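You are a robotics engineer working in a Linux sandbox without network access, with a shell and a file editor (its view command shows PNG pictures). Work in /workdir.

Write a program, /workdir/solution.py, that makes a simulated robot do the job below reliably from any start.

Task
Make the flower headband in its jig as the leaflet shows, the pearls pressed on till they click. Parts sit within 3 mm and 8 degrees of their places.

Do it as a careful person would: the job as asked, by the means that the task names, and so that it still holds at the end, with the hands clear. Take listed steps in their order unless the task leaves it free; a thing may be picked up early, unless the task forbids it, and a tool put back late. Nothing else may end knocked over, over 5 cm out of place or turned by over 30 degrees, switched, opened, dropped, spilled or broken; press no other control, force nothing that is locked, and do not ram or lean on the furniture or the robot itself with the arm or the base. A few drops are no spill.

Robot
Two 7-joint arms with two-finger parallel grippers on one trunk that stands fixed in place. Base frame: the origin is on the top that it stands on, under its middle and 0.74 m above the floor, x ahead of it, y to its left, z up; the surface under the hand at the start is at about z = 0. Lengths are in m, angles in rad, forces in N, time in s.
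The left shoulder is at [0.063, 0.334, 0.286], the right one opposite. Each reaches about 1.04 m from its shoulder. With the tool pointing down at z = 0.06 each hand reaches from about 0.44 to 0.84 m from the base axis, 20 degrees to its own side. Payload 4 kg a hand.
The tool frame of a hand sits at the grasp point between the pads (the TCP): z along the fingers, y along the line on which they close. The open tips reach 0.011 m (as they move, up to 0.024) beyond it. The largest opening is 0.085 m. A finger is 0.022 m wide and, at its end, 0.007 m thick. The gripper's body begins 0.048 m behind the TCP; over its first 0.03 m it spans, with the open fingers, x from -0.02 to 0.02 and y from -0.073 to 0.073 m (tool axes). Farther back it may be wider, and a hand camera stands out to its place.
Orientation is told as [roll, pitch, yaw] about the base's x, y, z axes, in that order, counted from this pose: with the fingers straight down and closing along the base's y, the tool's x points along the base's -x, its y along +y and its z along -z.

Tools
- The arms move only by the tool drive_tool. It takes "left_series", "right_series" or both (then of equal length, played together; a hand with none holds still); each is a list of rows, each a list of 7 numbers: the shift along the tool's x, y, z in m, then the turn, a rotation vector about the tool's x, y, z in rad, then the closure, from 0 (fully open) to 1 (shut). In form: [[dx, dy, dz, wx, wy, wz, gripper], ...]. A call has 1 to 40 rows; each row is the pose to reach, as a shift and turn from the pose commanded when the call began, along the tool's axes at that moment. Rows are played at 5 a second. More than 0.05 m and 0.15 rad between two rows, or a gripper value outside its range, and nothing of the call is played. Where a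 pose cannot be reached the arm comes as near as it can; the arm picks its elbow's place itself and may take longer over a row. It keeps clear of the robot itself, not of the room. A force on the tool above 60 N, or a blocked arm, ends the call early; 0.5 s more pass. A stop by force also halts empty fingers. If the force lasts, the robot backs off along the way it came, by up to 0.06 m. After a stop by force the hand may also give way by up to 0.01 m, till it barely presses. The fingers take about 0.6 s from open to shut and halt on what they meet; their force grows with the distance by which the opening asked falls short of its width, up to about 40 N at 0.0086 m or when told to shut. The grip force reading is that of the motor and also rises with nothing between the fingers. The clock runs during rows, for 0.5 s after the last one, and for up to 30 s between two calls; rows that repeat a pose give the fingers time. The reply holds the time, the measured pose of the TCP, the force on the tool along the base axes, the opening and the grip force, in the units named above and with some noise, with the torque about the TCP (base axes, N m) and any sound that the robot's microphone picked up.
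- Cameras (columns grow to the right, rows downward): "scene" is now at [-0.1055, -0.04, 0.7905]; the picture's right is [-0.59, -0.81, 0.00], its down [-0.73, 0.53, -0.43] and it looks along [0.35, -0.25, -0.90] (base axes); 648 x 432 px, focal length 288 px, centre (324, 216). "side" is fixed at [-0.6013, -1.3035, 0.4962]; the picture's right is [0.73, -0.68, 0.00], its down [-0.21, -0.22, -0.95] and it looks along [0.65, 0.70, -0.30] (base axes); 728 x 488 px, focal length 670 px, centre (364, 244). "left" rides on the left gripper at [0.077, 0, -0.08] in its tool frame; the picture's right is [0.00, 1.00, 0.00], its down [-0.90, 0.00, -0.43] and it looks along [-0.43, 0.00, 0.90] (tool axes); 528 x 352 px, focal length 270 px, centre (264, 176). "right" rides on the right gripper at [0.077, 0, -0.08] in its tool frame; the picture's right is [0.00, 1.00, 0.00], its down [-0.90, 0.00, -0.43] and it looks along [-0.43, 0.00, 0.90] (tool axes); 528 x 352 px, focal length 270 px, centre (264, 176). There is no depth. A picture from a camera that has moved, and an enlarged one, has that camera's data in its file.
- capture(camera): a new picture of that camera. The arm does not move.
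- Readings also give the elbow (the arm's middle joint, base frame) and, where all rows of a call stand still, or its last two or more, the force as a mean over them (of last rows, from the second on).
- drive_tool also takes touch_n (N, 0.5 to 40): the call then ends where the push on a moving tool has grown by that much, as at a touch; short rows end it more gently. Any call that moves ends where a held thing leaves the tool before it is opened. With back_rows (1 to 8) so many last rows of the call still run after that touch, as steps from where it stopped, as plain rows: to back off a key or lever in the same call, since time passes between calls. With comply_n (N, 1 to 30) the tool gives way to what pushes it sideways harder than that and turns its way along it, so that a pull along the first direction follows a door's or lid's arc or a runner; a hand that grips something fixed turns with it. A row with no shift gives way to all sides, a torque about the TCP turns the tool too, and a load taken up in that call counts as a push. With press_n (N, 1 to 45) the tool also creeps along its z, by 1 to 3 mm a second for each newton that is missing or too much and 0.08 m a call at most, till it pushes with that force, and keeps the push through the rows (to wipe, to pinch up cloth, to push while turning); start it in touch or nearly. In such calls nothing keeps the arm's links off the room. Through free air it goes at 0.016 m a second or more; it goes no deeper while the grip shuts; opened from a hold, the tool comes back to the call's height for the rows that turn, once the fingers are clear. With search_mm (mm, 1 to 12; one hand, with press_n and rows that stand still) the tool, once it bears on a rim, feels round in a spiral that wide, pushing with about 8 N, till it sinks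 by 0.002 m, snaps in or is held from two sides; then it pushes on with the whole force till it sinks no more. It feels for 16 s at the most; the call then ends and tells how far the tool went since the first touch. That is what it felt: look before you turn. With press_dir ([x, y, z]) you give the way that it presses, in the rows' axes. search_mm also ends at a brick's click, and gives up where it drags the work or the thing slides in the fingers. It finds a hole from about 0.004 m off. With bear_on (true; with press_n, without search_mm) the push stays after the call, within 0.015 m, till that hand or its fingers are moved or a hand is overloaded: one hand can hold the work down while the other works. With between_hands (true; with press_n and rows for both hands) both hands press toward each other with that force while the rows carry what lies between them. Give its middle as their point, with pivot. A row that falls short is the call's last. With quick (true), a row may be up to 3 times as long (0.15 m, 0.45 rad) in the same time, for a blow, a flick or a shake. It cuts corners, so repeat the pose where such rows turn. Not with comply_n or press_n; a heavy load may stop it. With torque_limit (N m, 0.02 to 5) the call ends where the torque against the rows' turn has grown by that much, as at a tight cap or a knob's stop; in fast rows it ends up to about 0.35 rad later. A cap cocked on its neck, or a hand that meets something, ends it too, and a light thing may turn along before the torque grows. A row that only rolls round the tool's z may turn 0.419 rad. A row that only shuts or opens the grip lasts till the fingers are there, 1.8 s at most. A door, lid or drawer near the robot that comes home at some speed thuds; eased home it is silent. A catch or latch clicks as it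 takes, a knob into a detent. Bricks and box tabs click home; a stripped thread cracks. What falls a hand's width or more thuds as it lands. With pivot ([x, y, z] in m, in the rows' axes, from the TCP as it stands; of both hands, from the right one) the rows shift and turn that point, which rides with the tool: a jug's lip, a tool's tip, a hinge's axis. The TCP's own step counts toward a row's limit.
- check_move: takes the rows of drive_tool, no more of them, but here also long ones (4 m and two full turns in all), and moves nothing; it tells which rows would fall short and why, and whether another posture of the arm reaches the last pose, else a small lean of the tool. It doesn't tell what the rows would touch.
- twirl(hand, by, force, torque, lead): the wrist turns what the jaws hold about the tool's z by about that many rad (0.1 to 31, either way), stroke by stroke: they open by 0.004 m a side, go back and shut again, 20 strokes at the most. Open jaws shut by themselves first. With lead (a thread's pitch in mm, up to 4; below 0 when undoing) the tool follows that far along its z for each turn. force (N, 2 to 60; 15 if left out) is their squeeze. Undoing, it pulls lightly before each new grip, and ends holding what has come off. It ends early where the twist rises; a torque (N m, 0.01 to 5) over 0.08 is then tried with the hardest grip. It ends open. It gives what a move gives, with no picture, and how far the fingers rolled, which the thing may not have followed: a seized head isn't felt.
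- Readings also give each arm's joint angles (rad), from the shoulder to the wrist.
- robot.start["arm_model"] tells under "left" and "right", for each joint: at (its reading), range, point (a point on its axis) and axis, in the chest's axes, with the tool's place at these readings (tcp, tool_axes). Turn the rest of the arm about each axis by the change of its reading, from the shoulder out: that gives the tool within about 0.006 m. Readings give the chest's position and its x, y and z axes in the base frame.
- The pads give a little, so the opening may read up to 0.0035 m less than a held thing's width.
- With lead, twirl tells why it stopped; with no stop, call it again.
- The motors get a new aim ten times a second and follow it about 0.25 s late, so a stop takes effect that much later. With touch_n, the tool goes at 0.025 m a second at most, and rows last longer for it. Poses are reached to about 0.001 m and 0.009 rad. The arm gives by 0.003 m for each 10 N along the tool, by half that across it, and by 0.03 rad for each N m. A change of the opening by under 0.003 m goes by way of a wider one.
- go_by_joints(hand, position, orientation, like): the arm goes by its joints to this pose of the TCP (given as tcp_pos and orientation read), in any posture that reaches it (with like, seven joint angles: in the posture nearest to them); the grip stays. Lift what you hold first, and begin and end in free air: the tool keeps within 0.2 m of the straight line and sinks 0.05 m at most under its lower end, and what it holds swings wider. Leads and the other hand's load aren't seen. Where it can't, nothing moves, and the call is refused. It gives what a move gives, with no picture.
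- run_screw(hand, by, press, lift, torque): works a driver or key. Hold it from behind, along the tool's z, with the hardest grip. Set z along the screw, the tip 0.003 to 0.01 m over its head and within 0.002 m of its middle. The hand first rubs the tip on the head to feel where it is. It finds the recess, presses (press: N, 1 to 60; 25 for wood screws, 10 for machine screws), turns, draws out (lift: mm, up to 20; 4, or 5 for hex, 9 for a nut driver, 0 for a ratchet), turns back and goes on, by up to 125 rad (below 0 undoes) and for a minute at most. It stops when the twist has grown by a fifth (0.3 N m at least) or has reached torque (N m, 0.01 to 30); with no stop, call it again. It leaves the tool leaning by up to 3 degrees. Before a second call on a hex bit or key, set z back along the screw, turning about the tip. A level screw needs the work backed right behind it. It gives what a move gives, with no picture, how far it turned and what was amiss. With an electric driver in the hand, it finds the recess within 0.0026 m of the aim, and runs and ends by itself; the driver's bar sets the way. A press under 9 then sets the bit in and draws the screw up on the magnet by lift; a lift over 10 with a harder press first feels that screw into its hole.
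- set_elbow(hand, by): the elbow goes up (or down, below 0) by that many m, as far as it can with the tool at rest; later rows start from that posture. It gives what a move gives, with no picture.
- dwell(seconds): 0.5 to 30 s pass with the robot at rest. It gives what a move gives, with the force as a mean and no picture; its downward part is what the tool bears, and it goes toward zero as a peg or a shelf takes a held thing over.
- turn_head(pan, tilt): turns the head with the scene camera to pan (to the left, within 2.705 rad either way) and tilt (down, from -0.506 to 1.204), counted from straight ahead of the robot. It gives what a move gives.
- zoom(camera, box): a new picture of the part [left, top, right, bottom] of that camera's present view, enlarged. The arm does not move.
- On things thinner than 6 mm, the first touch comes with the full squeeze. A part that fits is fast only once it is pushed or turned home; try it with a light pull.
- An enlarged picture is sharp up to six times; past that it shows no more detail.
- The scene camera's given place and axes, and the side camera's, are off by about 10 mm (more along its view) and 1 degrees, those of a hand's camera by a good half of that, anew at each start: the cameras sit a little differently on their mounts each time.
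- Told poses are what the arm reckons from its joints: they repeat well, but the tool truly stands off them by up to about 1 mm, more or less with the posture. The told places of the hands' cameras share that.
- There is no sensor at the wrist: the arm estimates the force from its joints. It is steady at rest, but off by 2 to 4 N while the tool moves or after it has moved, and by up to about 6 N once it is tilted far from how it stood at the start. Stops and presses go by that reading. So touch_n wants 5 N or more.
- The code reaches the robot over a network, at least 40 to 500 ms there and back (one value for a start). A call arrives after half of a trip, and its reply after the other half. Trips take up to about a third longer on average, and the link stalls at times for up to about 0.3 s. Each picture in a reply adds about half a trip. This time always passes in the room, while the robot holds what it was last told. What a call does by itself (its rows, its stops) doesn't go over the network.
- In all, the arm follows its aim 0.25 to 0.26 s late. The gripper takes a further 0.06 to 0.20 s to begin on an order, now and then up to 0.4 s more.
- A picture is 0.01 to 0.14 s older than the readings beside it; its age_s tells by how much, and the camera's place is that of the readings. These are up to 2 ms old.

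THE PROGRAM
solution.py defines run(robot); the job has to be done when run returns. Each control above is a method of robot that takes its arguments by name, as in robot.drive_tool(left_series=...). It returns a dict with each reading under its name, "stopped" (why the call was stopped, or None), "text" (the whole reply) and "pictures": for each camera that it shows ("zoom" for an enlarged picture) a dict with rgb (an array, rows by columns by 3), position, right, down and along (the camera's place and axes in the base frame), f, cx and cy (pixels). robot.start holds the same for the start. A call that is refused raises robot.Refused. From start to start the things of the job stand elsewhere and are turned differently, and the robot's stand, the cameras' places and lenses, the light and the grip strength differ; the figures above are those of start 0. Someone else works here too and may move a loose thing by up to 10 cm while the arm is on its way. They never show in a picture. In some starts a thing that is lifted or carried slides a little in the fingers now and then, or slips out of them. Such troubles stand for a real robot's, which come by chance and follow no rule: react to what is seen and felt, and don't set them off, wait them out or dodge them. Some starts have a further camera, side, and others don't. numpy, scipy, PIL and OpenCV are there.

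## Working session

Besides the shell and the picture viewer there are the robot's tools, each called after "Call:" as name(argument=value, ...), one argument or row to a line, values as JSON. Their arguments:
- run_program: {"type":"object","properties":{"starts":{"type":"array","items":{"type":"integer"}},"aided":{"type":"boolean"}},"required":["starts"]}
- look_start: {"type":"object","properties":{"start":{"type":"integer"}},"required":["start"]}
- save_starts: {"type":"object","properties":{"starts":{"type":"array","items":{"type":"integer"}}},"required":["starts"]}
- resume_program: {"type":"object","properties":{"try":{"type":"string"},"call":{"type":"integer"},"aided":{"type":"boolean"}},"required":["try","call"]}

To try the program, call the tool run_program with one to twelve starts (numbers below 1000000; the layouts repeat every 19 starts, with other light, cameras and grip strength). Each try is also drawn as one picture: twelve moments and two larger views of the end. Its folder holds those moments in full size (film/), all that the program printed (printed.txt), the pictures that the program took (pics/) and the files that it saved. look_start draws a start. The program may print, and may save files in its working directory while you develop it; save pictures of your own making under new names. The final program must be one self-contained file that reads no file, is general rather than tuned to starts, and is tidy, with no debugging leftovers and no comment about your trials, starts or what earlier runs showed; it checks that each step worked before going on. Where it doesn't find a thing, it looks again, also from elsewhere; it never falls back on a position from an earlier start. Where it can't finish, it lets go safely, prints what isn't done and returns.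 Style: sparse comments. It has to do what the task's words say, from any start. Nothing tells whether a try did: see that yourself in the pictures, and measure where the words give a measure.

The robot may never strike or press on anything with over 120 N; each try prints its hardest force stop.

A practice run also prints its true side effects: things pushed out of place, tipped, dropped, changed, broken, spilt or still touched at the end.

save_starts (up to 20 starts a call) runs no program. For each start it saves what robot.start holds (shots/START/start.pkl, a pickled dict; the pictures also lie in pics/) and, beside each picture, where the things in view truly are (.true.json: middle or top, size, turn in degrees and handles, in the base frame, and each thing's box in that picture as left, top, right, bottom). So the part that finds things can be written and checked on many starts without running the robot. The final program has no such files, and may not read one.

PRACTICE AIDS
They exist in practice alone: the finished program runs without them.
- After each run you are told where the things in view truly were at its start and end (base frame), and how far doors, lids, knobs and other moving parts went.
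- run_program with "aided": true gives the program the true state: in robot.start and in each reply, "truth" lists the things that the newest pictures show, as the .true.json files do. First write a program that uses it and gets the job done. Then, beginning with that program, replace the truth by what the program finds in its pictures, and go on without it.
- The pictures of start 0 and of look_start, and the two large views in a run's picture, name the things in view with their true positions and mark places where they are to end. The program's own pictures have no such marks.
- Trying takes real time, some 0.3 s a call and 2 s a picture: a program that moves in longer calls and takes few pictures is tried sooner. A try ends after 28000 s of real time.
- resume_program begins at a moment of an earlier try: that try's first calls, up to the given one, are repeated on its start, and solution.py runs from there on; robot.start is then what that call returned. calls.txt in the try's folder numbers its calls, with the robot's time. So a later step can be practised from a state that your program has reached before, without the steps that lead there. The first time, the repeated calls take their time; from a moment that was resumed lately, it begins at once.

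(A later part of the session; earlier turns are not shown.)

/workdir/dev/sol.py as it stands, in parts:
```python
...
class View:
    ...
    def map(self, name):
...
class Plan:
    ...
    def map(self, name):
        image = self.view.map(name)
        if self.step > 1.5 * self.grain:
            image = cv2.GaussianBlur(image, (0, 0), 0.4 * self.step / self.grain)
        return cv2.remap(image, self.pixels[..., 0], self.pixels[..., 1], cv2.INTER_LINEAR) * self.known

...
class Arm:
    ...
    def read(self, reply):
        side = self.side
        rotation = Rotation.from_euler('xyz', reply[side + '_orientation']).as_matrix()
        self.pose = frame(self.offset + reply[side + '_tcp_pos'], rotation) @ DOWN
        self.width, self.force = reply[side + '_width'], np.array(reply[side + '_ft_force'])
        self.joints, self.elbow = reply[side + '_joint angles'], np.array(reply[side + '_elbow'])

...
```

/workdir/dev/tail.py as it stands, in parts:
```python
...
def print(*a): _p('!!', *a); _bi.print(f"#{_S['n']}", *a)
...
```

```bash
cd /workdir; export OMP_NUM_THREADS=1; cat > dev/y6.py <<'E'
import re,glob,sys,numpy as np
for d in sorted(glob.glob(sys.argv[1])):
    try: T=open(d+'/log.txt').read()
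    except: continue
    out=[]
    for h in 'lr':
        Q=[(int(m[1]),*map(float,m[2].split())) for m in re.finditer(r'#(\d+) t=\S+ '+h+r' n=.*? q=\[([^]]*)\]',T)]
        Q=np.array(Q); 
        if not len(Q): continue
        bad=abs(Q[:,3])>1.3
        if bad.any(): out.append(f"{h}: {bad.sum()}/{len(Q)} calls {int(Q[bad,0][0])}-{int(Q[bad,0][-1])} q2min {Q[:,2].min():.2f} |q3|max {abs(Q[:,3]).max():.2f} |q1|max {abs(Q[:,1]).max():.2f}")
    if out: print(d[5:],*out)
E
python3 dev/y6.py 'runs/01[3-9]_*'; grep -E "^  #(12[6-9][0-9]|13[0-2][0-9]) t=.* r n" runs/017_start21/log.txt | sed -E 's/ w=.* q=/ q=/; s/\] \{.*/]/; s/ +/ /g' | cut -c1-130
```

```text
013_start0 r: 3/168 calls 24-30 q2min -0.31 |q3|max 1.83 |q1|max 2.16
013_start11 l: 2/160 calls 53-101 q2min -0.48 |q3|max 1.91 |q1|max 2.13
013_start2 r: 3/166 calls 24-30 q2min -0.24 |q3|max 1.80 |q1|max 2.08
013_start4 l: 34/130 calls 36-265 q2min -1.32 |q3|max 2.25 |q1|max 2.26 r: 3/107 calls 135-181 q2min -0.66 |q3|max 1.53 |q1|max 1.97
013_start5 l: 168/175 calls 53-400 q2min -0.90 |q3|max 2.82 |q1|max 2.96
013_start6 r: 3/76 calls 260-266 q2min -0.90 |q3|max 1.83 |q1|max 2.80
013_start7 l: 133/139 calls 36-338 q2min -1.23 |q3|max 2.62 |q1|max 2.97
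014_start0 r: 3/192 calls 24-30 q2min -0.24 |q3|max 1.82 |q1|max 2.11
014_start12 r: 37/177 calls 54-352 q2min -0.09 |q3|max 2.36 |q1|max 3.03
014_start14 r: 5/272 calls 48-181 q2min -0.29 |q3|max 1.53 |q1|max 2.24
014_start15 r: 163/176 calls 42-369 q2min -0.07 |q3|max 2.39 |q1|max 2.90
014_start16 r: 121/175 calls 54-350 q2min -0.10 |q3|max 2.35 |q1|max 3.03
015_start19 r: 3/361 calls 24-30 q2min -0.27 |q3|max 1.81 |q1|max 2.04
015_start20 r: 36/87 calls 52-342 q2min -1.11 |q3|max 2.67 |q1|max 3.06
015_start21 r: 3/314 calls 24-30 q2min -0.35 |q3|max 1.83 |q1|max 2.14
015_start22 r: 16/87 calls 52-459 q2min -0.65 |q3|max 2.69 |q1|max 2.38
015_start24 l: 112/128 calls 131-345 q2min -0.93 |q3|max 2.82 |q1|max 2.93
015_start26 l: 175/181 calls 36-431 q2min -1.23 |q3|max 2.61 |q1|max 3.02
015_start27 r: 3/212 calls 48-54 q2min -0.30 |q3|max 1.77 |q1|max 1.93
015_start28 r: 59/113 calls 5-345 q2min -0.92 |q3|max 2.67 |q1|max 3.06
015_start30 l: 2/251 calls 560-563 q2min -0.66 |q3|max 2.01 |q1|max 1.60
016_start19 r: 3/27 calls 24-30 q2min -0.38 |q3|max 1.82 |q1|max 2.08
016_start21 r: 23/363 calls 24-830 q2min -1.49 |q3|max 2.31 |q1|max 3.06
016_start24 l: 338/389 calls 112-912 q2min -0.95 |q3|max 2.82 |q1|max 3.06
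016_start25 r: 11/345 calls 611-882 q2min -0.64 |q3|max 2.63 |q1|max 2.88
016_start27 r: 82/407 calls 48-901 q2min -1.02 |q3|max 2.53 |q1|max 3.06
016_start28 l: 1/320 calls 963-963 q2min -0.67 |q3|max 1.40 |q1|max 1.78 r: 76/132 calls 5-889 q2min -0.99 |q3|max 2.64 |q1|max 3.06
016_start30 l: 1/421 calls 900-900 q2min -0.64 |q3|max 2.02 |q1|max 1.88 r: 9/109 calls 661-1122 q2min -0.98 |q3|max 2.35 |q1|max 2.87
016_start33 l: 1/75 calls 820-820 q2min -0.92 |q3|max 1.60 |q1|max 3.06 r: 189/319 calls 42-812 q2min -0.94 |q3|max 2.46 |q1|max 2.99
016_start34 l: 3/86 calls 1078-1080 q2min -0.66 |q3|max 2.05 |q1|max 3.06 r: 365/438 calls 48-1142 q2min -1.09 |q3|max 2.50 |q1|max 3.06
017_start19 r: 125/403 calls 24-918 q2min -0.24 |q3|max 2.41 |q1|max 2.08
017_start21 r: 271/838 calls 24-1878 q2min -1.12 |q3|max 2.59 |q1|max 3.04
017_start24 l: 390/437 calls 112-929 q2min -1.02 |q3|max 2.88 |q1|max 3.03 r: 5/274 calls 1055-1328 q2min -0.65 |q3|max 2.35 |q1|max 2.88
017_start27 r: 5/627 calls 48-1316 q2min -0.86 |q3|max 1.77 |q1|max 1.96
017_start28 l: 1/229 calls 928-928 q2min -0.66 |q3|max 1.74 |q1|max 2.38 r: 45/91 calls 5-922 q2min -0.93 |q3|max 2.65 |q1|max 3.06
017_start30 l: 1/369 calls 584-584 q2min -0.52 |q3|max 1.39 |q1|max 1.82
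017_start31 l: 2/97 calls 920-921 q2min -0.65 |q3|max 1.94 |q1|max 3.06 r: 194/389 calls 54-1117 q2min -1.69 |q3|max 2.45 |q1|max 3.06
017_start32 l: 168/461 calls 1046-1402 q2min -1.40 |q3|max 2.81 |q1|max 3.03 r: 161/267 calls 710-1452 q2min -1.31 |q3|max 2.72 |q1|max 2.99
017_start33 r: 132/218 calls 42-911 q2min -0.90 |q3|max 2.70 |q1|max 3.04
017_start34 r: 226/289 calls 48-611 q2min -0.08 |q3|max 2.38 |q1|max 2.91
017_start35 r: 3/272 calls 474-547 q2min -0.36 |q3|max 2.05 |q1|max 3.05
017_start36 l: 3/325 calls 742-899 q2min -0.65 |q3|max 2.36 |q1|max 2.85 r: 40/201 calls 52-821 q2min -1.19 |q3|max 2.70 |q1|max 3.07
019_start19 r: 43/283 calls 24-506 q2min -0.07 |q3|max 2.09 |q1|max 3.01
019_start21 r: 23/264 calls 24-488 q2min -0.07 |q3|max 2.03 |q1|max 3.06
019_start24 l: 19/30 calls 87-121 q2min -0.88 |q3|max 2.88 |q1|max 3.01 r: 4/263 calls 264-537 q2min -0.66 |q3|max 2.36 |q1|max 2.86
019_start25 l: 1/229 calls 528-528 q2min -0.17 |q3|max 1.88 |q1|max 2.04 r: 9/56 calls 97-329 q2min -0.64 |q3|max 2.38 |q1|max 2.86
019_start27 r: 12/250 calls 48-485 q2min -0.07 |q3|max 2.07 |q1|max 3.01
019_start32 l: 9/205 calls 363-568 q2min -0.74 |q3|max 2.80 |q1|max 1.89
019_start33 r: 20/49 calls 42-185 q2min -0.80 |q3|max 2.63 |q1|max 2.52
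019_start35 r: 221/244 calls 58-550 q2min -1.71 |q3|max 2.68 |q1|max 3.03
 #1260 t=1561.5 r n=4 p=[ 347. -428. 145.8] q=[-0.71 0.28 -0.47 2.19 0.2 0.72 -0.68] el=[ 0.14 -0.41 0.69] 
 #1263 t=1564.3 r n=4 p=[ 294.4 -365.2 145.2] q=[-0.69 0.15 -0.59 2.36 0.13 0.66 -0.53] el=[ 0.1 -0.37 0.7 ] 
 #1267 t=1567.5 r n=5 p=[ 357.5 -482. 218.3] q=[-0.9 0.2 -0.49 1.97 0.11 0.99 -0.43] el=[ 0.11 -0.4 0.7 ] 
 #1270 t=1570.6 r n=6 p=[ 291.3 -344. 145.7] q=[-0.54 0.13 -0.52 2.37 0.1 0.66 -1.36] el=[ 0.1 -0.36 0.7 ] 
 #1273 t=1573.6 r n=5 p=[ 198.9 -402.3 150.6] q=[-1.37 0.23 -0.77 2.36 0.02 0.9 -0.47] el=[ 0.07 -0.42 0.7 ] 
 #1276 t=1578.6 r n=16 p=[ 94.5 -223.9 149.9] q=[-0.09 0.29 -1.33 2.46 0.19 0.9 -0.62] el=[ 0.17 -0.35 0.69] 
 #1277 t=1582.3 r n=15 p=[ -43.2 -277.8 150.1] q=[ 1.38 0.39 -1.42 2.44 0.3 0.94 -0.7 ] el=[ 0.1 -0.18 0.68] 
 #1280 t=1587.8 r n=16 p=[ 164.2 -213.2 150.7] q=[-0.51 0.24 -1.43 2.44 0.25 0.81 -0.6 ] el=[ 0.14 -0.39 0.7 ] 
 #1281 t=1591.6 r n=15 p=[ 250.8 -501.1 146. ] q=[-1.5 0.25 -0.89 2.31 0.3 0.69 -0.65] el=[ 0.06 -0.43 0.69] 
 #1284 t=1594.5 r n=5 p=[ 285.8 -382.9 145.4] q=[-1.03 0.18 -0.9 2.37 0.24 0.67 -1.34] el=[ 0.09 -0.4 0.7 ] 
 #1287 t=1598.4 r n=11 p=[ 142.3 -681.8 219. ] q=[-1.68 0.26 -0.42 1.89 0.13 1.02 -1.15] el=[ 0.04 -0.43 0.69] 
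 #1290 t=1601.7 r n=6 p=[ 273.4 -554.2 145.7] q=[-1.29 0.31 -0.59 2.16 0.26 0.73 -1.31] el=[ 0.09 -0.45 0.69] 
 #1294 t=1605.1 r n=6 p=[ 347.6 -685.5 218. ] q=[-1.28 0.5 -0.58 1.59 0.29 1.14 -1.21] el=[ 0.11 -0.52 0.66] 
 #1297 t=1609.1 r n=11 p=[ 420.2 -440.2 146.5] q=[-0.9 0.52 -0.84 1.96 0.5 0.88 -0.98] el=[ 0.18 -0.49 0.65] 
 #1301 t=1613.9 r n=10 p=[ 182.1 -275.1 216.5] q=[-1.67 0.38 -2.27 2.37 0.25 1.12 -0.77] el=[ 0.03 -0.48 0.68] 
 #1304 t=1617.2 r n=6 p=[ 360.3 -277.9 217.7] q=[-1.99 -0.3 -1.85 2.03 -0.33 1.05 0.03] el=[ 0.1 -0.2 0.69] 
 #1307 t=1620.1 r n=4 p=[ 435.8 -221.3 145.5] q=[-2.2 -0.61 -2.09 1.91 -0.63 1. 0.14] el=[ 0.19 -0.12 0.63] 
 #1311 t=1625.3 r n=15 p=[ 467.8 -234.9 111.6] q=[-2.19 -0.9 -1.82 1.86 -0.96 1.19 -1.13] el=[ 0.24 -0.05 0.54] 
 #1314 t=1630.8 r n=20 p=[ 473.4 -229.5 111.1] q=[-2.4 -0.66 -2.29 1.85 -0.62 0.92 0.66] el=[ 0.24 -0.14 0.61] 
 #1317 t=1636.2 r n=20 p=[ 465.4 -227.5 111.3] q=[-2.57 -0.56 -2.59 1.88 -0.4 0.81 2.55] el=[ 0.24 -0.19 0.64] 
 #1321 t=1641.7 r n=8 p=[ 468.9 -234. 99.1] q=[-2.36 -0.68 -2.33 1.85 -0.5 0.85 1.85] el=[ 0.24 -0.13 0.61] 
 #1323 t=1643.6 r n=3 p=[ 467.8 -233.5 69.5] q=[-2.38 -0.73 -2.37 1.88 -0.55 0.78 1.89] el=[ 0.25 -0.12 0.6 ] 
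 #1324 t=1645.0 r n=3 p=[ 468.9 -233.7 58.4] q=[-2.4 -0.75 -2.39 1.89 -0.57 0.76 1.9 ] el=[ 0.26 -0.12 0.59] 
 #1325 t=1647.0 r n=6 p=[ 468.9 -233.6 39.9] q=[-2.42 -0.78 -2.42 1.9 -0.61 0.7 1.93] el=[ 0.27 -0.12 0.58]
 #1326 t=1648.5 r n=3 p=[ 469. -233.6 39.9] q=[-2.42 -0.78 -2.42 1.9 -0.61 0.7 1.93] el=[ 0.27 -0.12 0.58] 
 #1327 t=1649.8 r n=3 p=[ 469.4 -233.2 48.1] q=[-2.41 -0.77 -2.41 1.9 -0.6 0.72 1.92] el=[ 0.27 -0.12 0.59] 
 #1328 t=1651.6 r n=5 p=[ 468.9 -233.2 94.8] q=[-2.36 -0.68 -2.35 1.86 -0.51 0.83 1.85] el=[ 0.24 -0.13 0.61] 
```

```bash
cd /workdir; ls; wc -l src/*; cat dev/build.sh; cat src/a_head.py src/b_view.py
```

```text
dev
pics
runs
shots
solution.py
src
src_v1
src_v2
src_v3
src_v4
src_v5
start0
  139 src/a_head.py
  315 src/b_view.py
  233 src/c_fit.py
  148 src/d_arm.py
  194 src/e_plan.py
  624 src/f_job.py
 1653 total
cd /workdir; cat src/[a-y]_*.py > dev/sol.py
if [ "$1" = dev ]; then cat dev/sol.py dev/tail.py > solution.py; fi
if [ "$1" = fault ]; then cat dev/sol.py dev/tail.py dev/fault.py > solution.py; fi
if [ "$1" = final ]; then cp dev/sol.py solution.py; fi
"""Makes the flower headband in its jig: band, three layers of petal rings, three pearls."""
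from collections import namedtuple
from contextlib import suppress
import itertools

import cv2
import numpy as np
from scipy.ndimage import map_coordinates
from scipy.spatial.transform import Rotation

pi = np.pi
deg = np.radians
UP = np.array([0.0, 0.0, 1.0])

# The kit. The jig and the band share a frame: origin in the arc's centre, x to the middle post.
JIG_TOP = 0.012
PLATE = (-0.073, 0.094, -0.094, 0.094)
ARC_R, ARC_HALF_WIDTH, ARC_END = 0.062, 0.002, deg(138)
PINS = [(0.0553, 0), (-0.0234, 0.0504), (-0.0234, -0.0504), (-0.0496, 0.038), (-0.0496, -0.038)]
PIN_R, PIN_H = 0.004, 0.012
BAND_H, PAD_R, POST_R, POST_RING = 0.014, 0.0145, 0.0025, 0.077
POSTS = {'left': (deg(44), 0.032), 'middle': (0.0, 0.038), 'right': (deg(-44), 0.032)}
RING_H, PEARL_R, PEARL_FOOT = 0.006, 0.008, 0.007
PEARL_PROFILE = np.array([(0.006, -0.007), (0.0078, -0.004), (0.00817, -0.0006), (0.0074, 0.0029), (0.0048, 0.0058), (0, 0.007)])
# Roughly, a pearl is a ball with a flat cut off it, and the hole in that.
BALL_R, BALL_DROP, FLAT_R, HOLE_R = 0.0082, 0.0011, 0.0059, 0.0028
BOARD_TOP, PEDESTAL = 0.012, 0.020
STRIP = (0.150, 0.045)
LEAFLET_W, LEAFLET_H, LEAFLET_LEAN = 0.42, 0.265, 0.125
WALL_BEHIND_JIG, NEXT_LEAFLETS = 0.42, (0.15, 0.5)

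# A petal ends in half an ellipse, cap; across is the ring's width between the fingers.
Ring = namedtuple('Ring', 'petals tip cap across')
RINGS = {
    'green': Ring(8, 0.0289, (0.0052, 0.0066), 0.0533), 'pink': Ring(6, 0.0241, (0.0045, 0.0070), 0.0437),
    'purple': Ring(5, 0.0211, (0.0039, 0.0060), 0.0380), 'blue': Ring(5, 0.0211, (0.0039, 0.0060), 0.0380),
    'white': Ring(8, 0.0161, (0.0030, 0.0037), 0.0295), 'yellow': Ring(6, 0.0145, (0.0027, 0.0042), 0.0266)}
HUES = {'green': (115, 35), 'pink': (335, 28), 'band': (335, 28), 'purple': (268, 24),
        'blue': (210, 17), 'yellow': (62, 20), 'wood': (31, 13)}

# The leaflet's steps 3 to 6. Each ring has a petal pointing to the jig's right.
STEPS = [('blue', 'right'), ('purple', 'left'), ('green', 'middle'),
         ('yellow', 'right'), ('yellow', 'left'), ('pink', 'middle'), ('white', 'middle'),
         ('pearl', 'right'), ('pearl', 'left'), ('pearl', 'middle')]
PETAL_YAW = -pi / 2


class Trouble(Exception):
    pass


def wrap(a, period=2 * pi):
    return (a + period / 2) % period - period / 2


def norm(v):
    return np.linalg.norm(v, axis=-1)


def heading(a):
    return np.stack([np.cos(a), np.sin(a), np.zeros_like(a)], -1)


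def turn(rotvec):
    return Rotation.from_rotvec(rotvec).as_matrix()


def square_to(axes):
    """Rotations that have these z axes."""
    u = np.cross(axes, [0.6, 0.64, 0.48])
    u /= norm(u)[..., None]
    return np.stack([u, np.cross(axes, u), axes], -1)


def circle(count):
    return heading(np.linspace(0, 2 * pi, count, endpoint=False))


def frame(position=(0, 0, 0), rotation=None, yaw=0.0):
    T = np.eye(4)
    T[:3, :3] = turn(UP * yaw) if rotation is None else rotation
    T[:3, 3] = position
    return T


def inv(T):
    return frame(-T[:3, :3].T @ T[:3, 3], T[:3, :3].T)


def apply(T, points):
    return np.asarray(points) @ T[:3, :3].T + T[:3, 3]


def shifted(T, shift):
    return frame(T[:3, 3] + shift, T[:3, :3])


def nudged(T, step):
    return T @ frame(step[:3], turn(step[3:]))


def rotvec_of(T):
    return Rotation.from_matrix(T[:3, :3]).as_rotvec()


def step_to(start, end):
    gap = inv(start) @ end
    return np.r_[gap[:3, 3], rotvec_of(gap)]


def yaw_of(T):
    return np.arctan2(T[..., 1, 0] - T[..., 0, 1], T[..., 0, 0] + T[..., 1, 1])


def tilt_of(T):
    return np.arccos(np.clip(T[..., 2, 2], -1, 1))


def ramp(x, low, high):
    return np.clip((x - low) / (high - low), 0, 1)


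def post_foot(post):
    return POST_RING * heading(POSTS[post][0])


def foot_of(kind):
    """How far a part's underside lies below the origin of its frame."""
    return {'band': 0.0, 'pearl': PEARL_FOOT}.get(kind, RING_H / 2)


def radius_of(kind):
    return RINGS[kind].tip if kind in RINGS else {'band': POST_RING + PAD_R, 'pearl': PEARL_R}[kind]


def like_turns(kind):
    """The turns about its axis that leave a part looking the same."""
    count = RINGS[kind].petals if kind in RINGS else {'band': 1, 'pearl': 24}[kind]
    return np.arange(count) * 2 * pi / count


# ---------------------------------------------------------------- pictures

def grey_of(rgb):
    """The colour that this camera gives the grey table."""
    px = rgb[::3, ::3].reshape(-1, 3).astype(float)
    px = px[(px.min(1) > 50) & (px.max(1) < 250)]
    if len(px) < 100:
        return np.full(3, 170.0)
    chroma = np.log(px[:, [0, 2]] / px[:, [1]])
    centre = np.zeros(2)
    for radius in (0.25, 0.12, 0.06, 0.04):
        distance = norm(chroma - centre)
        near = distance <= max(radius, np.percentile(distance, 2))
        centre = np.median(chroma[near], 0)
    return np.exp([centre[0], 0, centre[1]]) * np.median(px[near, 1])


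class View:
    """A picture with the camera's corrected pose, and maps of how much each pixel looks like a part."""

    def __init__(self, picture, grey, fix=np.zeros(6)):
        balance = np.stack([np.interp(np.arange(256), [0, level, 255], [0, 1, 255 / grey.mean()]) for level in grey], 1)
        self.rgb = balance.astype(np.float32)[picture['rgb'], [0, 1, 2]]
        u, _, vt = np.linalg.svd(np.array([picture['right'], picture['down'], picture['along']], float).T)
        self.told = frame(picture['position'], u @ vt)
        self.pose = nudged(self.told, fix)
        self.f = picture['f']
        self.centre = np.array([picture['cx'], picture['cy']]) - 0.5
        self.size = np.array(self.rgb.shape[1::-1])
        self.hand = None
        self.maps = {}

    @property
    def eye(self):
        return self.pose[:3, 3]

    def project(self, points, pose=None):
        local = apply(inv(self.pose if pose is None else pose), points)
        return self.f * local[..., :2] / np.maximum(local[..., 2:], 1e-6) + self.centre

    def rays(self, pixels):
        xy = (np.asarray(pixels, float) - self.centre) / self.f
        return np.concatenate([xy, np.ones_like(xy[..., :1])], -1) @ self.pose[:3, :3].T

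    def at_height(self, point, z):
        return self.eye + (point - self.eye) * (z - self.eye[2]) / (point[2] - self.eye[2])

    def inside(self, pixels, margin=1):
        return np.all((pixels >= margin) & (pixels <= self.size - 1 - margin), -1)

    def shows(self, points):
        seen = self.inside(self.project(points))
        return seen if self.hand is None else seen & ~behind_fingers(points, self.eye, *self.hand)

    def sample(self, name, pixels):
        return map_coordinates(self.map(name), [pixels[..., 1], pixels[..., 0]], order=1, mode='nearest')

    def contrast(self, name, within, without):
        if name == 'any':
            return norm(np.stack([self.sample(k, within) - self.sample(k, without) for k in range(3)], -1))
        return self.sample(name, within) - self.sample(name, without)

    def map(self, name):
        if name not in self.maps:
            smooth = cv2.GaussianBlur(self.rgb, (0, 0), 0.7)
            low, high = smooth.min(2), smooth.max(2)
            if name in HUES:
                hue, saturation, _ = cv2.split(cv2.cvtColor(smooth, cv2.COLOR_RGB2HSV))
                middle, half = HUES[name]
                least = {'blue': 0.3, 'pink': 0.08, 'band': 0.08}.get(name, 0.15)
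                value = (ramp(abs(wrap(hue - middle, 360)), half + 7, half - 7)
                         * ramp(saturation, least, least + 0.2) * ramp(high, 0.2, 0.4))
            elif name == 'white':
                value = np.maximum(2 * low - high, 0)
            elif name == 'light':
                value = smooth.mean(2)
            else:
                value = np.sqrt(smooth[..., name])
            self.maps[name] = value.astype(np.float32)
        return self.maps[name]


def tip_reach(width):
    """How far the fingertips stand beyond the TCP at this opening."""
    return np.sqrt(0.0575 ** 2 - (width / 2 - 0.0056) ** 2) - 0.033


def behind_fingers(points, eye, tool, width):
    to_tool = inv(tool)
    start, end = apply(to_tool, eye), apply(to_tool, points)
    rise = np.maximum(end[..., 2] - start[2], 1e-6)
    hidden = np.zeros(end.shape[:-1], bool)
    tip = tip_reach(width) + 0.002
    for z in np.linspace(tip, tip - 0.07, 15):
        p = start + (end - start) * np.minimum((z - start[2]) / rise, 1)[..., None]
        linkage = z < tip - 0.039
        inner = min(width / 2 - 0.0005, 0.058 + z)
        outer, half = (0.075, 0.021) if linkage else (width / 2 + 0.016, 0.0125)
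        hidden |= (p[..., 2] < tip) & (abs(p[..., 0]) < half) & (abs(p[..., 1]) > inner) & (abs(p[..., 1]) < outer)
    return hidden


class Plan:
    """A view laid flat on a level plane."""

    def __init__(self, view, z, centre, half, step, leaflet=None):
        self.view, self.step = view, step
        offsets = np.arange(-half, half, step)
        x, y = np.meshgrid(centre[0] + offsets, centre[1] + offsets)
        self.points = np.stack([x, y, np.full_like(x, z)], -1)
        self.pixels = view.project(self.points).astype(np.float32)
        self.known = view.inside(self.pixels)
        if leaflet is not None:
            self.known &= ~behind_leaflet(self.points, view.eye, leaflet)
        self.grain = norm(view.eye - [centre[0], centre[1], z]) / view.f

    def map(self, name):
        image = self.view.map(name)
        if self.step > 1.5 * self.grain:
            image = cv2.GaussianBlur(image, (0, 0), 0.4 * self.step / self.grain)
        return cv2.remap(image, self.pixels[..., 0], self.pixels[..., 1], cv2.INTER_LINEAR) * self.known

    def mean(self, image, inner, outer):
        n = int(outer / self.step) + 1
        r = np.hypot(*np.mgrid[-n:n + 1, -n:n + 1]) * self.step
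        kernel = ((r >= inner) & (r <= outer)).astype(np.float32)
        return cv2.filter2D(image.astype(np.float32), -1, kernel / kernel.sum(), borderType=cv2.BORDER_CONSTANT)

    def morph(self, image, operation, radius):
        n = 2 * round(radius / self.step) + 1
        return cv2.morphologyEx(image, operation, cv2.getStructuringElement(cv2.MORPH_ELLIPSE, (n, n)))

    def sample(self, image, points):
        cells = (points[..., :2] - self.points[0, 0, :2]) / self.step
        return map_coordinates(image.astype(np.float32), [cells[..., 1], cells[..., 0]], order=1)

    def peaks(self, score, least, apart, most=12):
        n = 2 * int(apart / self.step) + 1
        rows, cols = np.nonzero((score >= cv2.dilate(score, np.ones((n, n)))) & (score > least))
        found = []
        for i in np.argsort(-score[rows, cols]):
            p = self.points[rows[i], cols[i]]
            if all(norm(p - q) > apart for _, q in found):
                found.append((float(score[rows[i], cols[i]]), p))
            if len(found) == most:
                break
        return found


def behind_leaflet(points, eye, leaflet):
    start, end = apply(inv(leaflet), eye), apply(inv(leaflet), points)
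    normal = np.array([LEAFLET_H, 0, -LEAFLET_LEAN])
    a, b = start @ normal, end @ normal
    hit = start + (end - start) * (a / np.minimum(a - b, -1e-9))[..., None]
    return (b > -0.002) & (abs(hit[..., 1]) < LEAFLET_W / 2 + 0.012) & (hit[..., 2] < LEAFLET_H + 0.01)


# ---------------------------------------------------------------- finding things roughly

def turned(points, yaws):
    c, s = np.cos(yaws)[..., None], np.sin(yaws)[..., None]
    x, y, z = np.asarray(points, float).T
    return np.stack([c * x - s * y, s * x + c * y, z + 0 * c], -1)


def plate_edges(count=12):
    x0, x1, y0, y1 = PLATE
    t = np.linspace(0.06, 0.94, count)
    xs, ys, one = x0 + (x1 - x0) * t, y0 + (y1 - y0) * t, np.ones(count)
    sides = [(x0 * one, ys, pi), (x1 * one, ys, 0), (xs, y0 * one, -pi / 2), (xs, y1 * one, pi / 2)]
    return (np.vstack([np.c_[x, y, 0 * one] for x, y, _ in sides]),
            np.vstack([heading(a * one) for _, _, a in sides]))


def spot_jig(view, centre, half):
    plan = Plan(view, JIG_TOP, centre, half, 0.0015)
    light = plan.map('white')
    ground = cv2.morphologyEx(light, cv2.MORPH_OPEN, np.ones((7, 7)))
    line = ramp((light - ground) / (ground + 0.2), 0.1, 0.35) * (ground > 0.3)
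    line = cv2.dilate(line, np.ones((3, 3)))
    score = plan.mean(line, ARC_R - 0.0015, ARC_R + 0.0015) - 0.6 * (
        plan.mean(line, 0.025, 0.05) + plan.mean(line, 0.070, 0.076))
    yaws = deg(np.arange(0, 360, 2.0))
    angles = deg(np.arange(-178, 180, 4.0))
    pattern = np.where(abs(angles) < ARC_END, 1.0, -2.0) / np.sum(abs(angles) < ARC_END)
    edge, out = plate_edges()
    found = []
    for value, p in plan.peaks(score, 0.22, 0.03, 4):
        arc = plan.sample(line, p + turned(ARC_R * heading(angles), yaws)) @ pattern
        within, beyond = (plan.sample(ground, p + turned(edge + d * out, yaws)) for d in (-0.006, 0.010))
        fit = arc + 0.7 * np.mean(ramp((beyond - within) / (within + 0.1), 0.05, 0.2) * (within > 0.3), 1)
        if fit.max() > 0.6:
            found.append((fit.max(), frame(p, yaw=yaws[fit.argmax()])))
    return sorted(found, key=lambda item: -item[0])


def spot_leaflet(view, jig):
    """The frame at the middle of the leaflet's lower edge, x pointing behind it."""
    across = np.linspace(-0.48, 0.48, 17) * LEAFLET_W
    up = np.linspace(0.1, 0.7, 7)[:, None] * [LEAFLET_LEAN, 0, LEAFLET_H]
    slope, side = np.array([LEAFLET_LEAN, 0, LEAFLET_H]) * 0.03, np.array([0, LEAFLET_W / 2, 0])
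    foot = np.c_[0 * across, across, 0 * across]
    paper = np.vstack([foot + slope, up + 0.97 * side, up - 0.97 * side])
    around = np.vstack([foot - [0.008, 0, 0], up + 1.05 * side, up - 1.05 * side])
    light = cv2.dilate(view.map('white'), np.ones((3, 3)))

    def level(points, image):
        pixels = view.project(points)
        cols, rows = np.clip(pixels.round(), 0, view.size - 1).astype(int).transpose(3, 0, 1, 2)
        return np.where(view.inside(pixels), image[rows, cols], np.nan)

    best = np.array([0.2, 0.0, 0.0])
    for spans, steps in (((0.12, 0.2, 0.5), (0.008, 0.016, 0.04)), ((0.008, 0.016, 0.04), (0.002, 0.003, 0.008))):
        xs, ys, yaws = (np.arange(b - s, b + s + 1e-9, d) for b, s, d in zip(best, spans, steps))
        places = apply(jig, [(x, y, -JIG_TOP) for x in xs for y in ys])[:, None, None]
        rise = (level(places + turned(paper, yaws + yaw_of(jig)), light)
                - level(places + turned(around, yaws + yaw_of(jig)), view.map('white')))
        score = np.mean(np.clip(np.nan_to_num(rise), -0.1, 0.25), -1) / 0.25
        i, k = np.unravel_index(score.argmax(), score.shape)
        best = np.array([xs[i // len(ys)], ys[i % len(ys)], yaws[k]])
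    return score.max(), jig @ frame([best[0], best[1], -JIG_TOP], yaw=best[2])


def spot_band(view, centre, half, z, leaflet):
    plan = Plan(view, z + BAND_H / 2, centre, half, 0.002, leaflet)
    pink = plan.map('band')
    wide = cv2.dilate(pink, np.ones((3, 3)))
    yaws = deg(np.arange(0, 360, 2.0))
    pads = np.vstack([post_foot(post) + 0.009 * circle(8) for post in POSTS])
    arc = ARC_R * heading(np.linspace(-ARC_END, ARC_END, 40))
    clear = np.vstack([0.042 * circle(8), ARC_R * heading(deg(np.arange(152, 210, 8.0))),
                       0.082 * heading(deg(np.r_[-22, 22, 75:290:30]))])
    found = []
    for _, p in plan.peaks(plan.mean(wide, 0.059, 0.065) - plan.mean(wide, 0, 0.045), 0.25, 0.02, 4):
        fit = sum(weight * plan.sample(image, p + turned(points, yaws)).mean(1)
                  for weight, image, points in ((0.5, pink, pads), (0.5, wide, arc), (-1, pink, clear)))
        if fit.max() > 0.45:
            found.append((fit.max(), frame([p[0], p[1], z], yaw=yaws[fit.argmax()])))
    return sorted(found, key=lambda item: -item[0])


def spot_rings(view, kind, centre, half, z, leaflet):
    """Patches of the ring's colour and size; the clearer their petals, the higher they rank."""
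    ring = RINGS[kind]
    plan = Plan(view, z, centre, half, max(0.001, half / 300), leaflet)
    like = colour = plan.map(kind)
    if kind == 'white':
        like = ramp(plan.morph(colour, cv2.MORPH_TOPHAT, 1.2 * ring.tip), 0.05, 0.35) * ramp(colour, 0.7, 1.0)
    solid = plan.morph(like, cv2.MORPH_CLOSE, 0.004)
    score = plan.mean(solid, 0, 0.8 * ring.tip) - plan.mean(solid, 1.15 * ring.tip, 1.5 * ring.tip)
    angles = np.linspace(0, 2 * pi, 96, endpoint=False)
    rim = ring.tip * heading(angles)
    nearby = np.array([(x, y, 0) for x in range(-2, 3) for y in range(-2, 3)]) * 0.05 * ring.tip
    found = []
    for value, p in plan.peaks(score, 0.25, ring.tip, 20):
        within, beyond = (np.percentile(plan.sample(colour, p + share * rim), 78) for share in (0.5, 1.35))
        if within < beyond + 0.1:
            continue
        around = plan.sample(like, p + nearby[:, None, None] + np.linspace(0.72, 1.08, 10)[:, None, None] * rim)
        around = (around[:, :-2] + around[:, 1:-1] + around[:, 2:]) / 3
        petals = np.mean(around * np.exp(1j * ring.petals * angles), -1)
        clarity = abs(petals) / (around.std(-1) + 0.04)
        best = np.unravel_index(clarity.argmax(), clarity.shape)
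        p = p + nearby[best[0]] * (clarity[best] > 0.35)
        found.append((value * clarity[best], frame(p, yaw=np.angle(petals[best]) / ring.petals)))
    return sorted(found, key=lambda item: -item[0])


def band_outline():
    return np.vstack([ARC_R * heading(np.linspace(-ARC_END, ARC_END, 50))] + [post_foot(post) + 0.012 * circle(10) for post in POSTS])


def bare_spots(view, band):
    """Poses near the band's in which it would lie on the bare table."""
    plan = Plan(view, 0, band[:3, 3], 0.22, 0.002)
    light = plan.map('light')
    bare = (plan.map('white') > 0.8 * light) & (abs(light - 0.9) < 0.45) & view.shows(plan.points)
    bare |= plan.morph(plan.map('band'), cv2.MORPH_DILATE, 0.008) > 0.3
    roomy = plan.mean(bare, 0, 0.014)
    spots = [frame(band[:3, 3] * (1, 1, 0) + d * way, yaw=yaw_of(band) + yaw)
             for yaw in deg([0, 45, -45, 90, -90]) for d in (0.04, 0.08) for way in circle(8)]
    return [spot for spot in spots if plan.sample(roomy, apply(spot, band_outline())).min() > 0.9]


def boards_near(view, centre):
    plan = Plan(view, BOARD_TOP, centre, 0.06, 0.003)
    return plan.points[plan.mean(plan.map('wood') > 0.5, 0, 0.012) > 0.5]


def strip_outlines(view, centre, half, leaflet):
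    """The narrow wooden strip on which the pearls come."""
    plan = Plan(view, BOARD_TOP, centre, half, 0.002, leaflet)
    wood = cv2.morphologyEx((plan.map('wood') > 0.5).astype(np.uint8), cv2.MORPH_CLOSE, np.ones((5, 5)))
    outlines = [cv2.convexHull(plan.points[outline[:, 0, 1], outline[:, 0, 0], :2].astype(np.float32))
                for outline in cv2.findContours(wood, cv2.RETR_EXTERNAL, cv2.CHAIN_APPROX_SIMPLE)[0]]
    return [outline for outline in outlines if np.all(abs(np.sort(cv2.minAreaRect(outline)[1])[::-1] - STRIP) < (0.02, 0.016))]


def spot_pearls(view, centre, half, z, leaflet):
    """Pale spots that are whiter or lighter than all round them; those on the strip rank first."""
    plan = Plan(view, z, centre, half, max(0.001, half / 300), leaflet)
    maps = plan.map('white'), plan.map('light')
    score = np.max([plan.mean(image, 0, 0.006) - plan.mean(image, 0.0105, 0.014) for image in maps], 0)
    inside, outside = np.vstack([0.003 * circle(24), 0.0055 * circle(24)]), 0.012 * circle(24)
    strips = strip_outlines(view, centre, half + 0.1, leaflet)
    found = []
    for _, p in plan.peaks(score * (plan.mean(plan.known, 0, 0.012) > 0.95), 0.12, 0.012, 80):
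        bodies = [np.percentile(plan.sample(image, p + inside), 35) for image in maps]
        rise = max(body - np.percentile(plan.sample(image, p + outside), 80) for body, image in zip(bodies, maps))
        if rise > 0.08 and bodies[0] > 0.6 * max(bodies[1], 0.8):
            on_strip = any(cv2.pointPolygonTest(strip, p[:2].tolist(), True) > -0.008 for strip in strips)
            found.append((rise + 3 * on_strip, frame(p)))
    return sorted(found, key=lambda item: -item[0])
```

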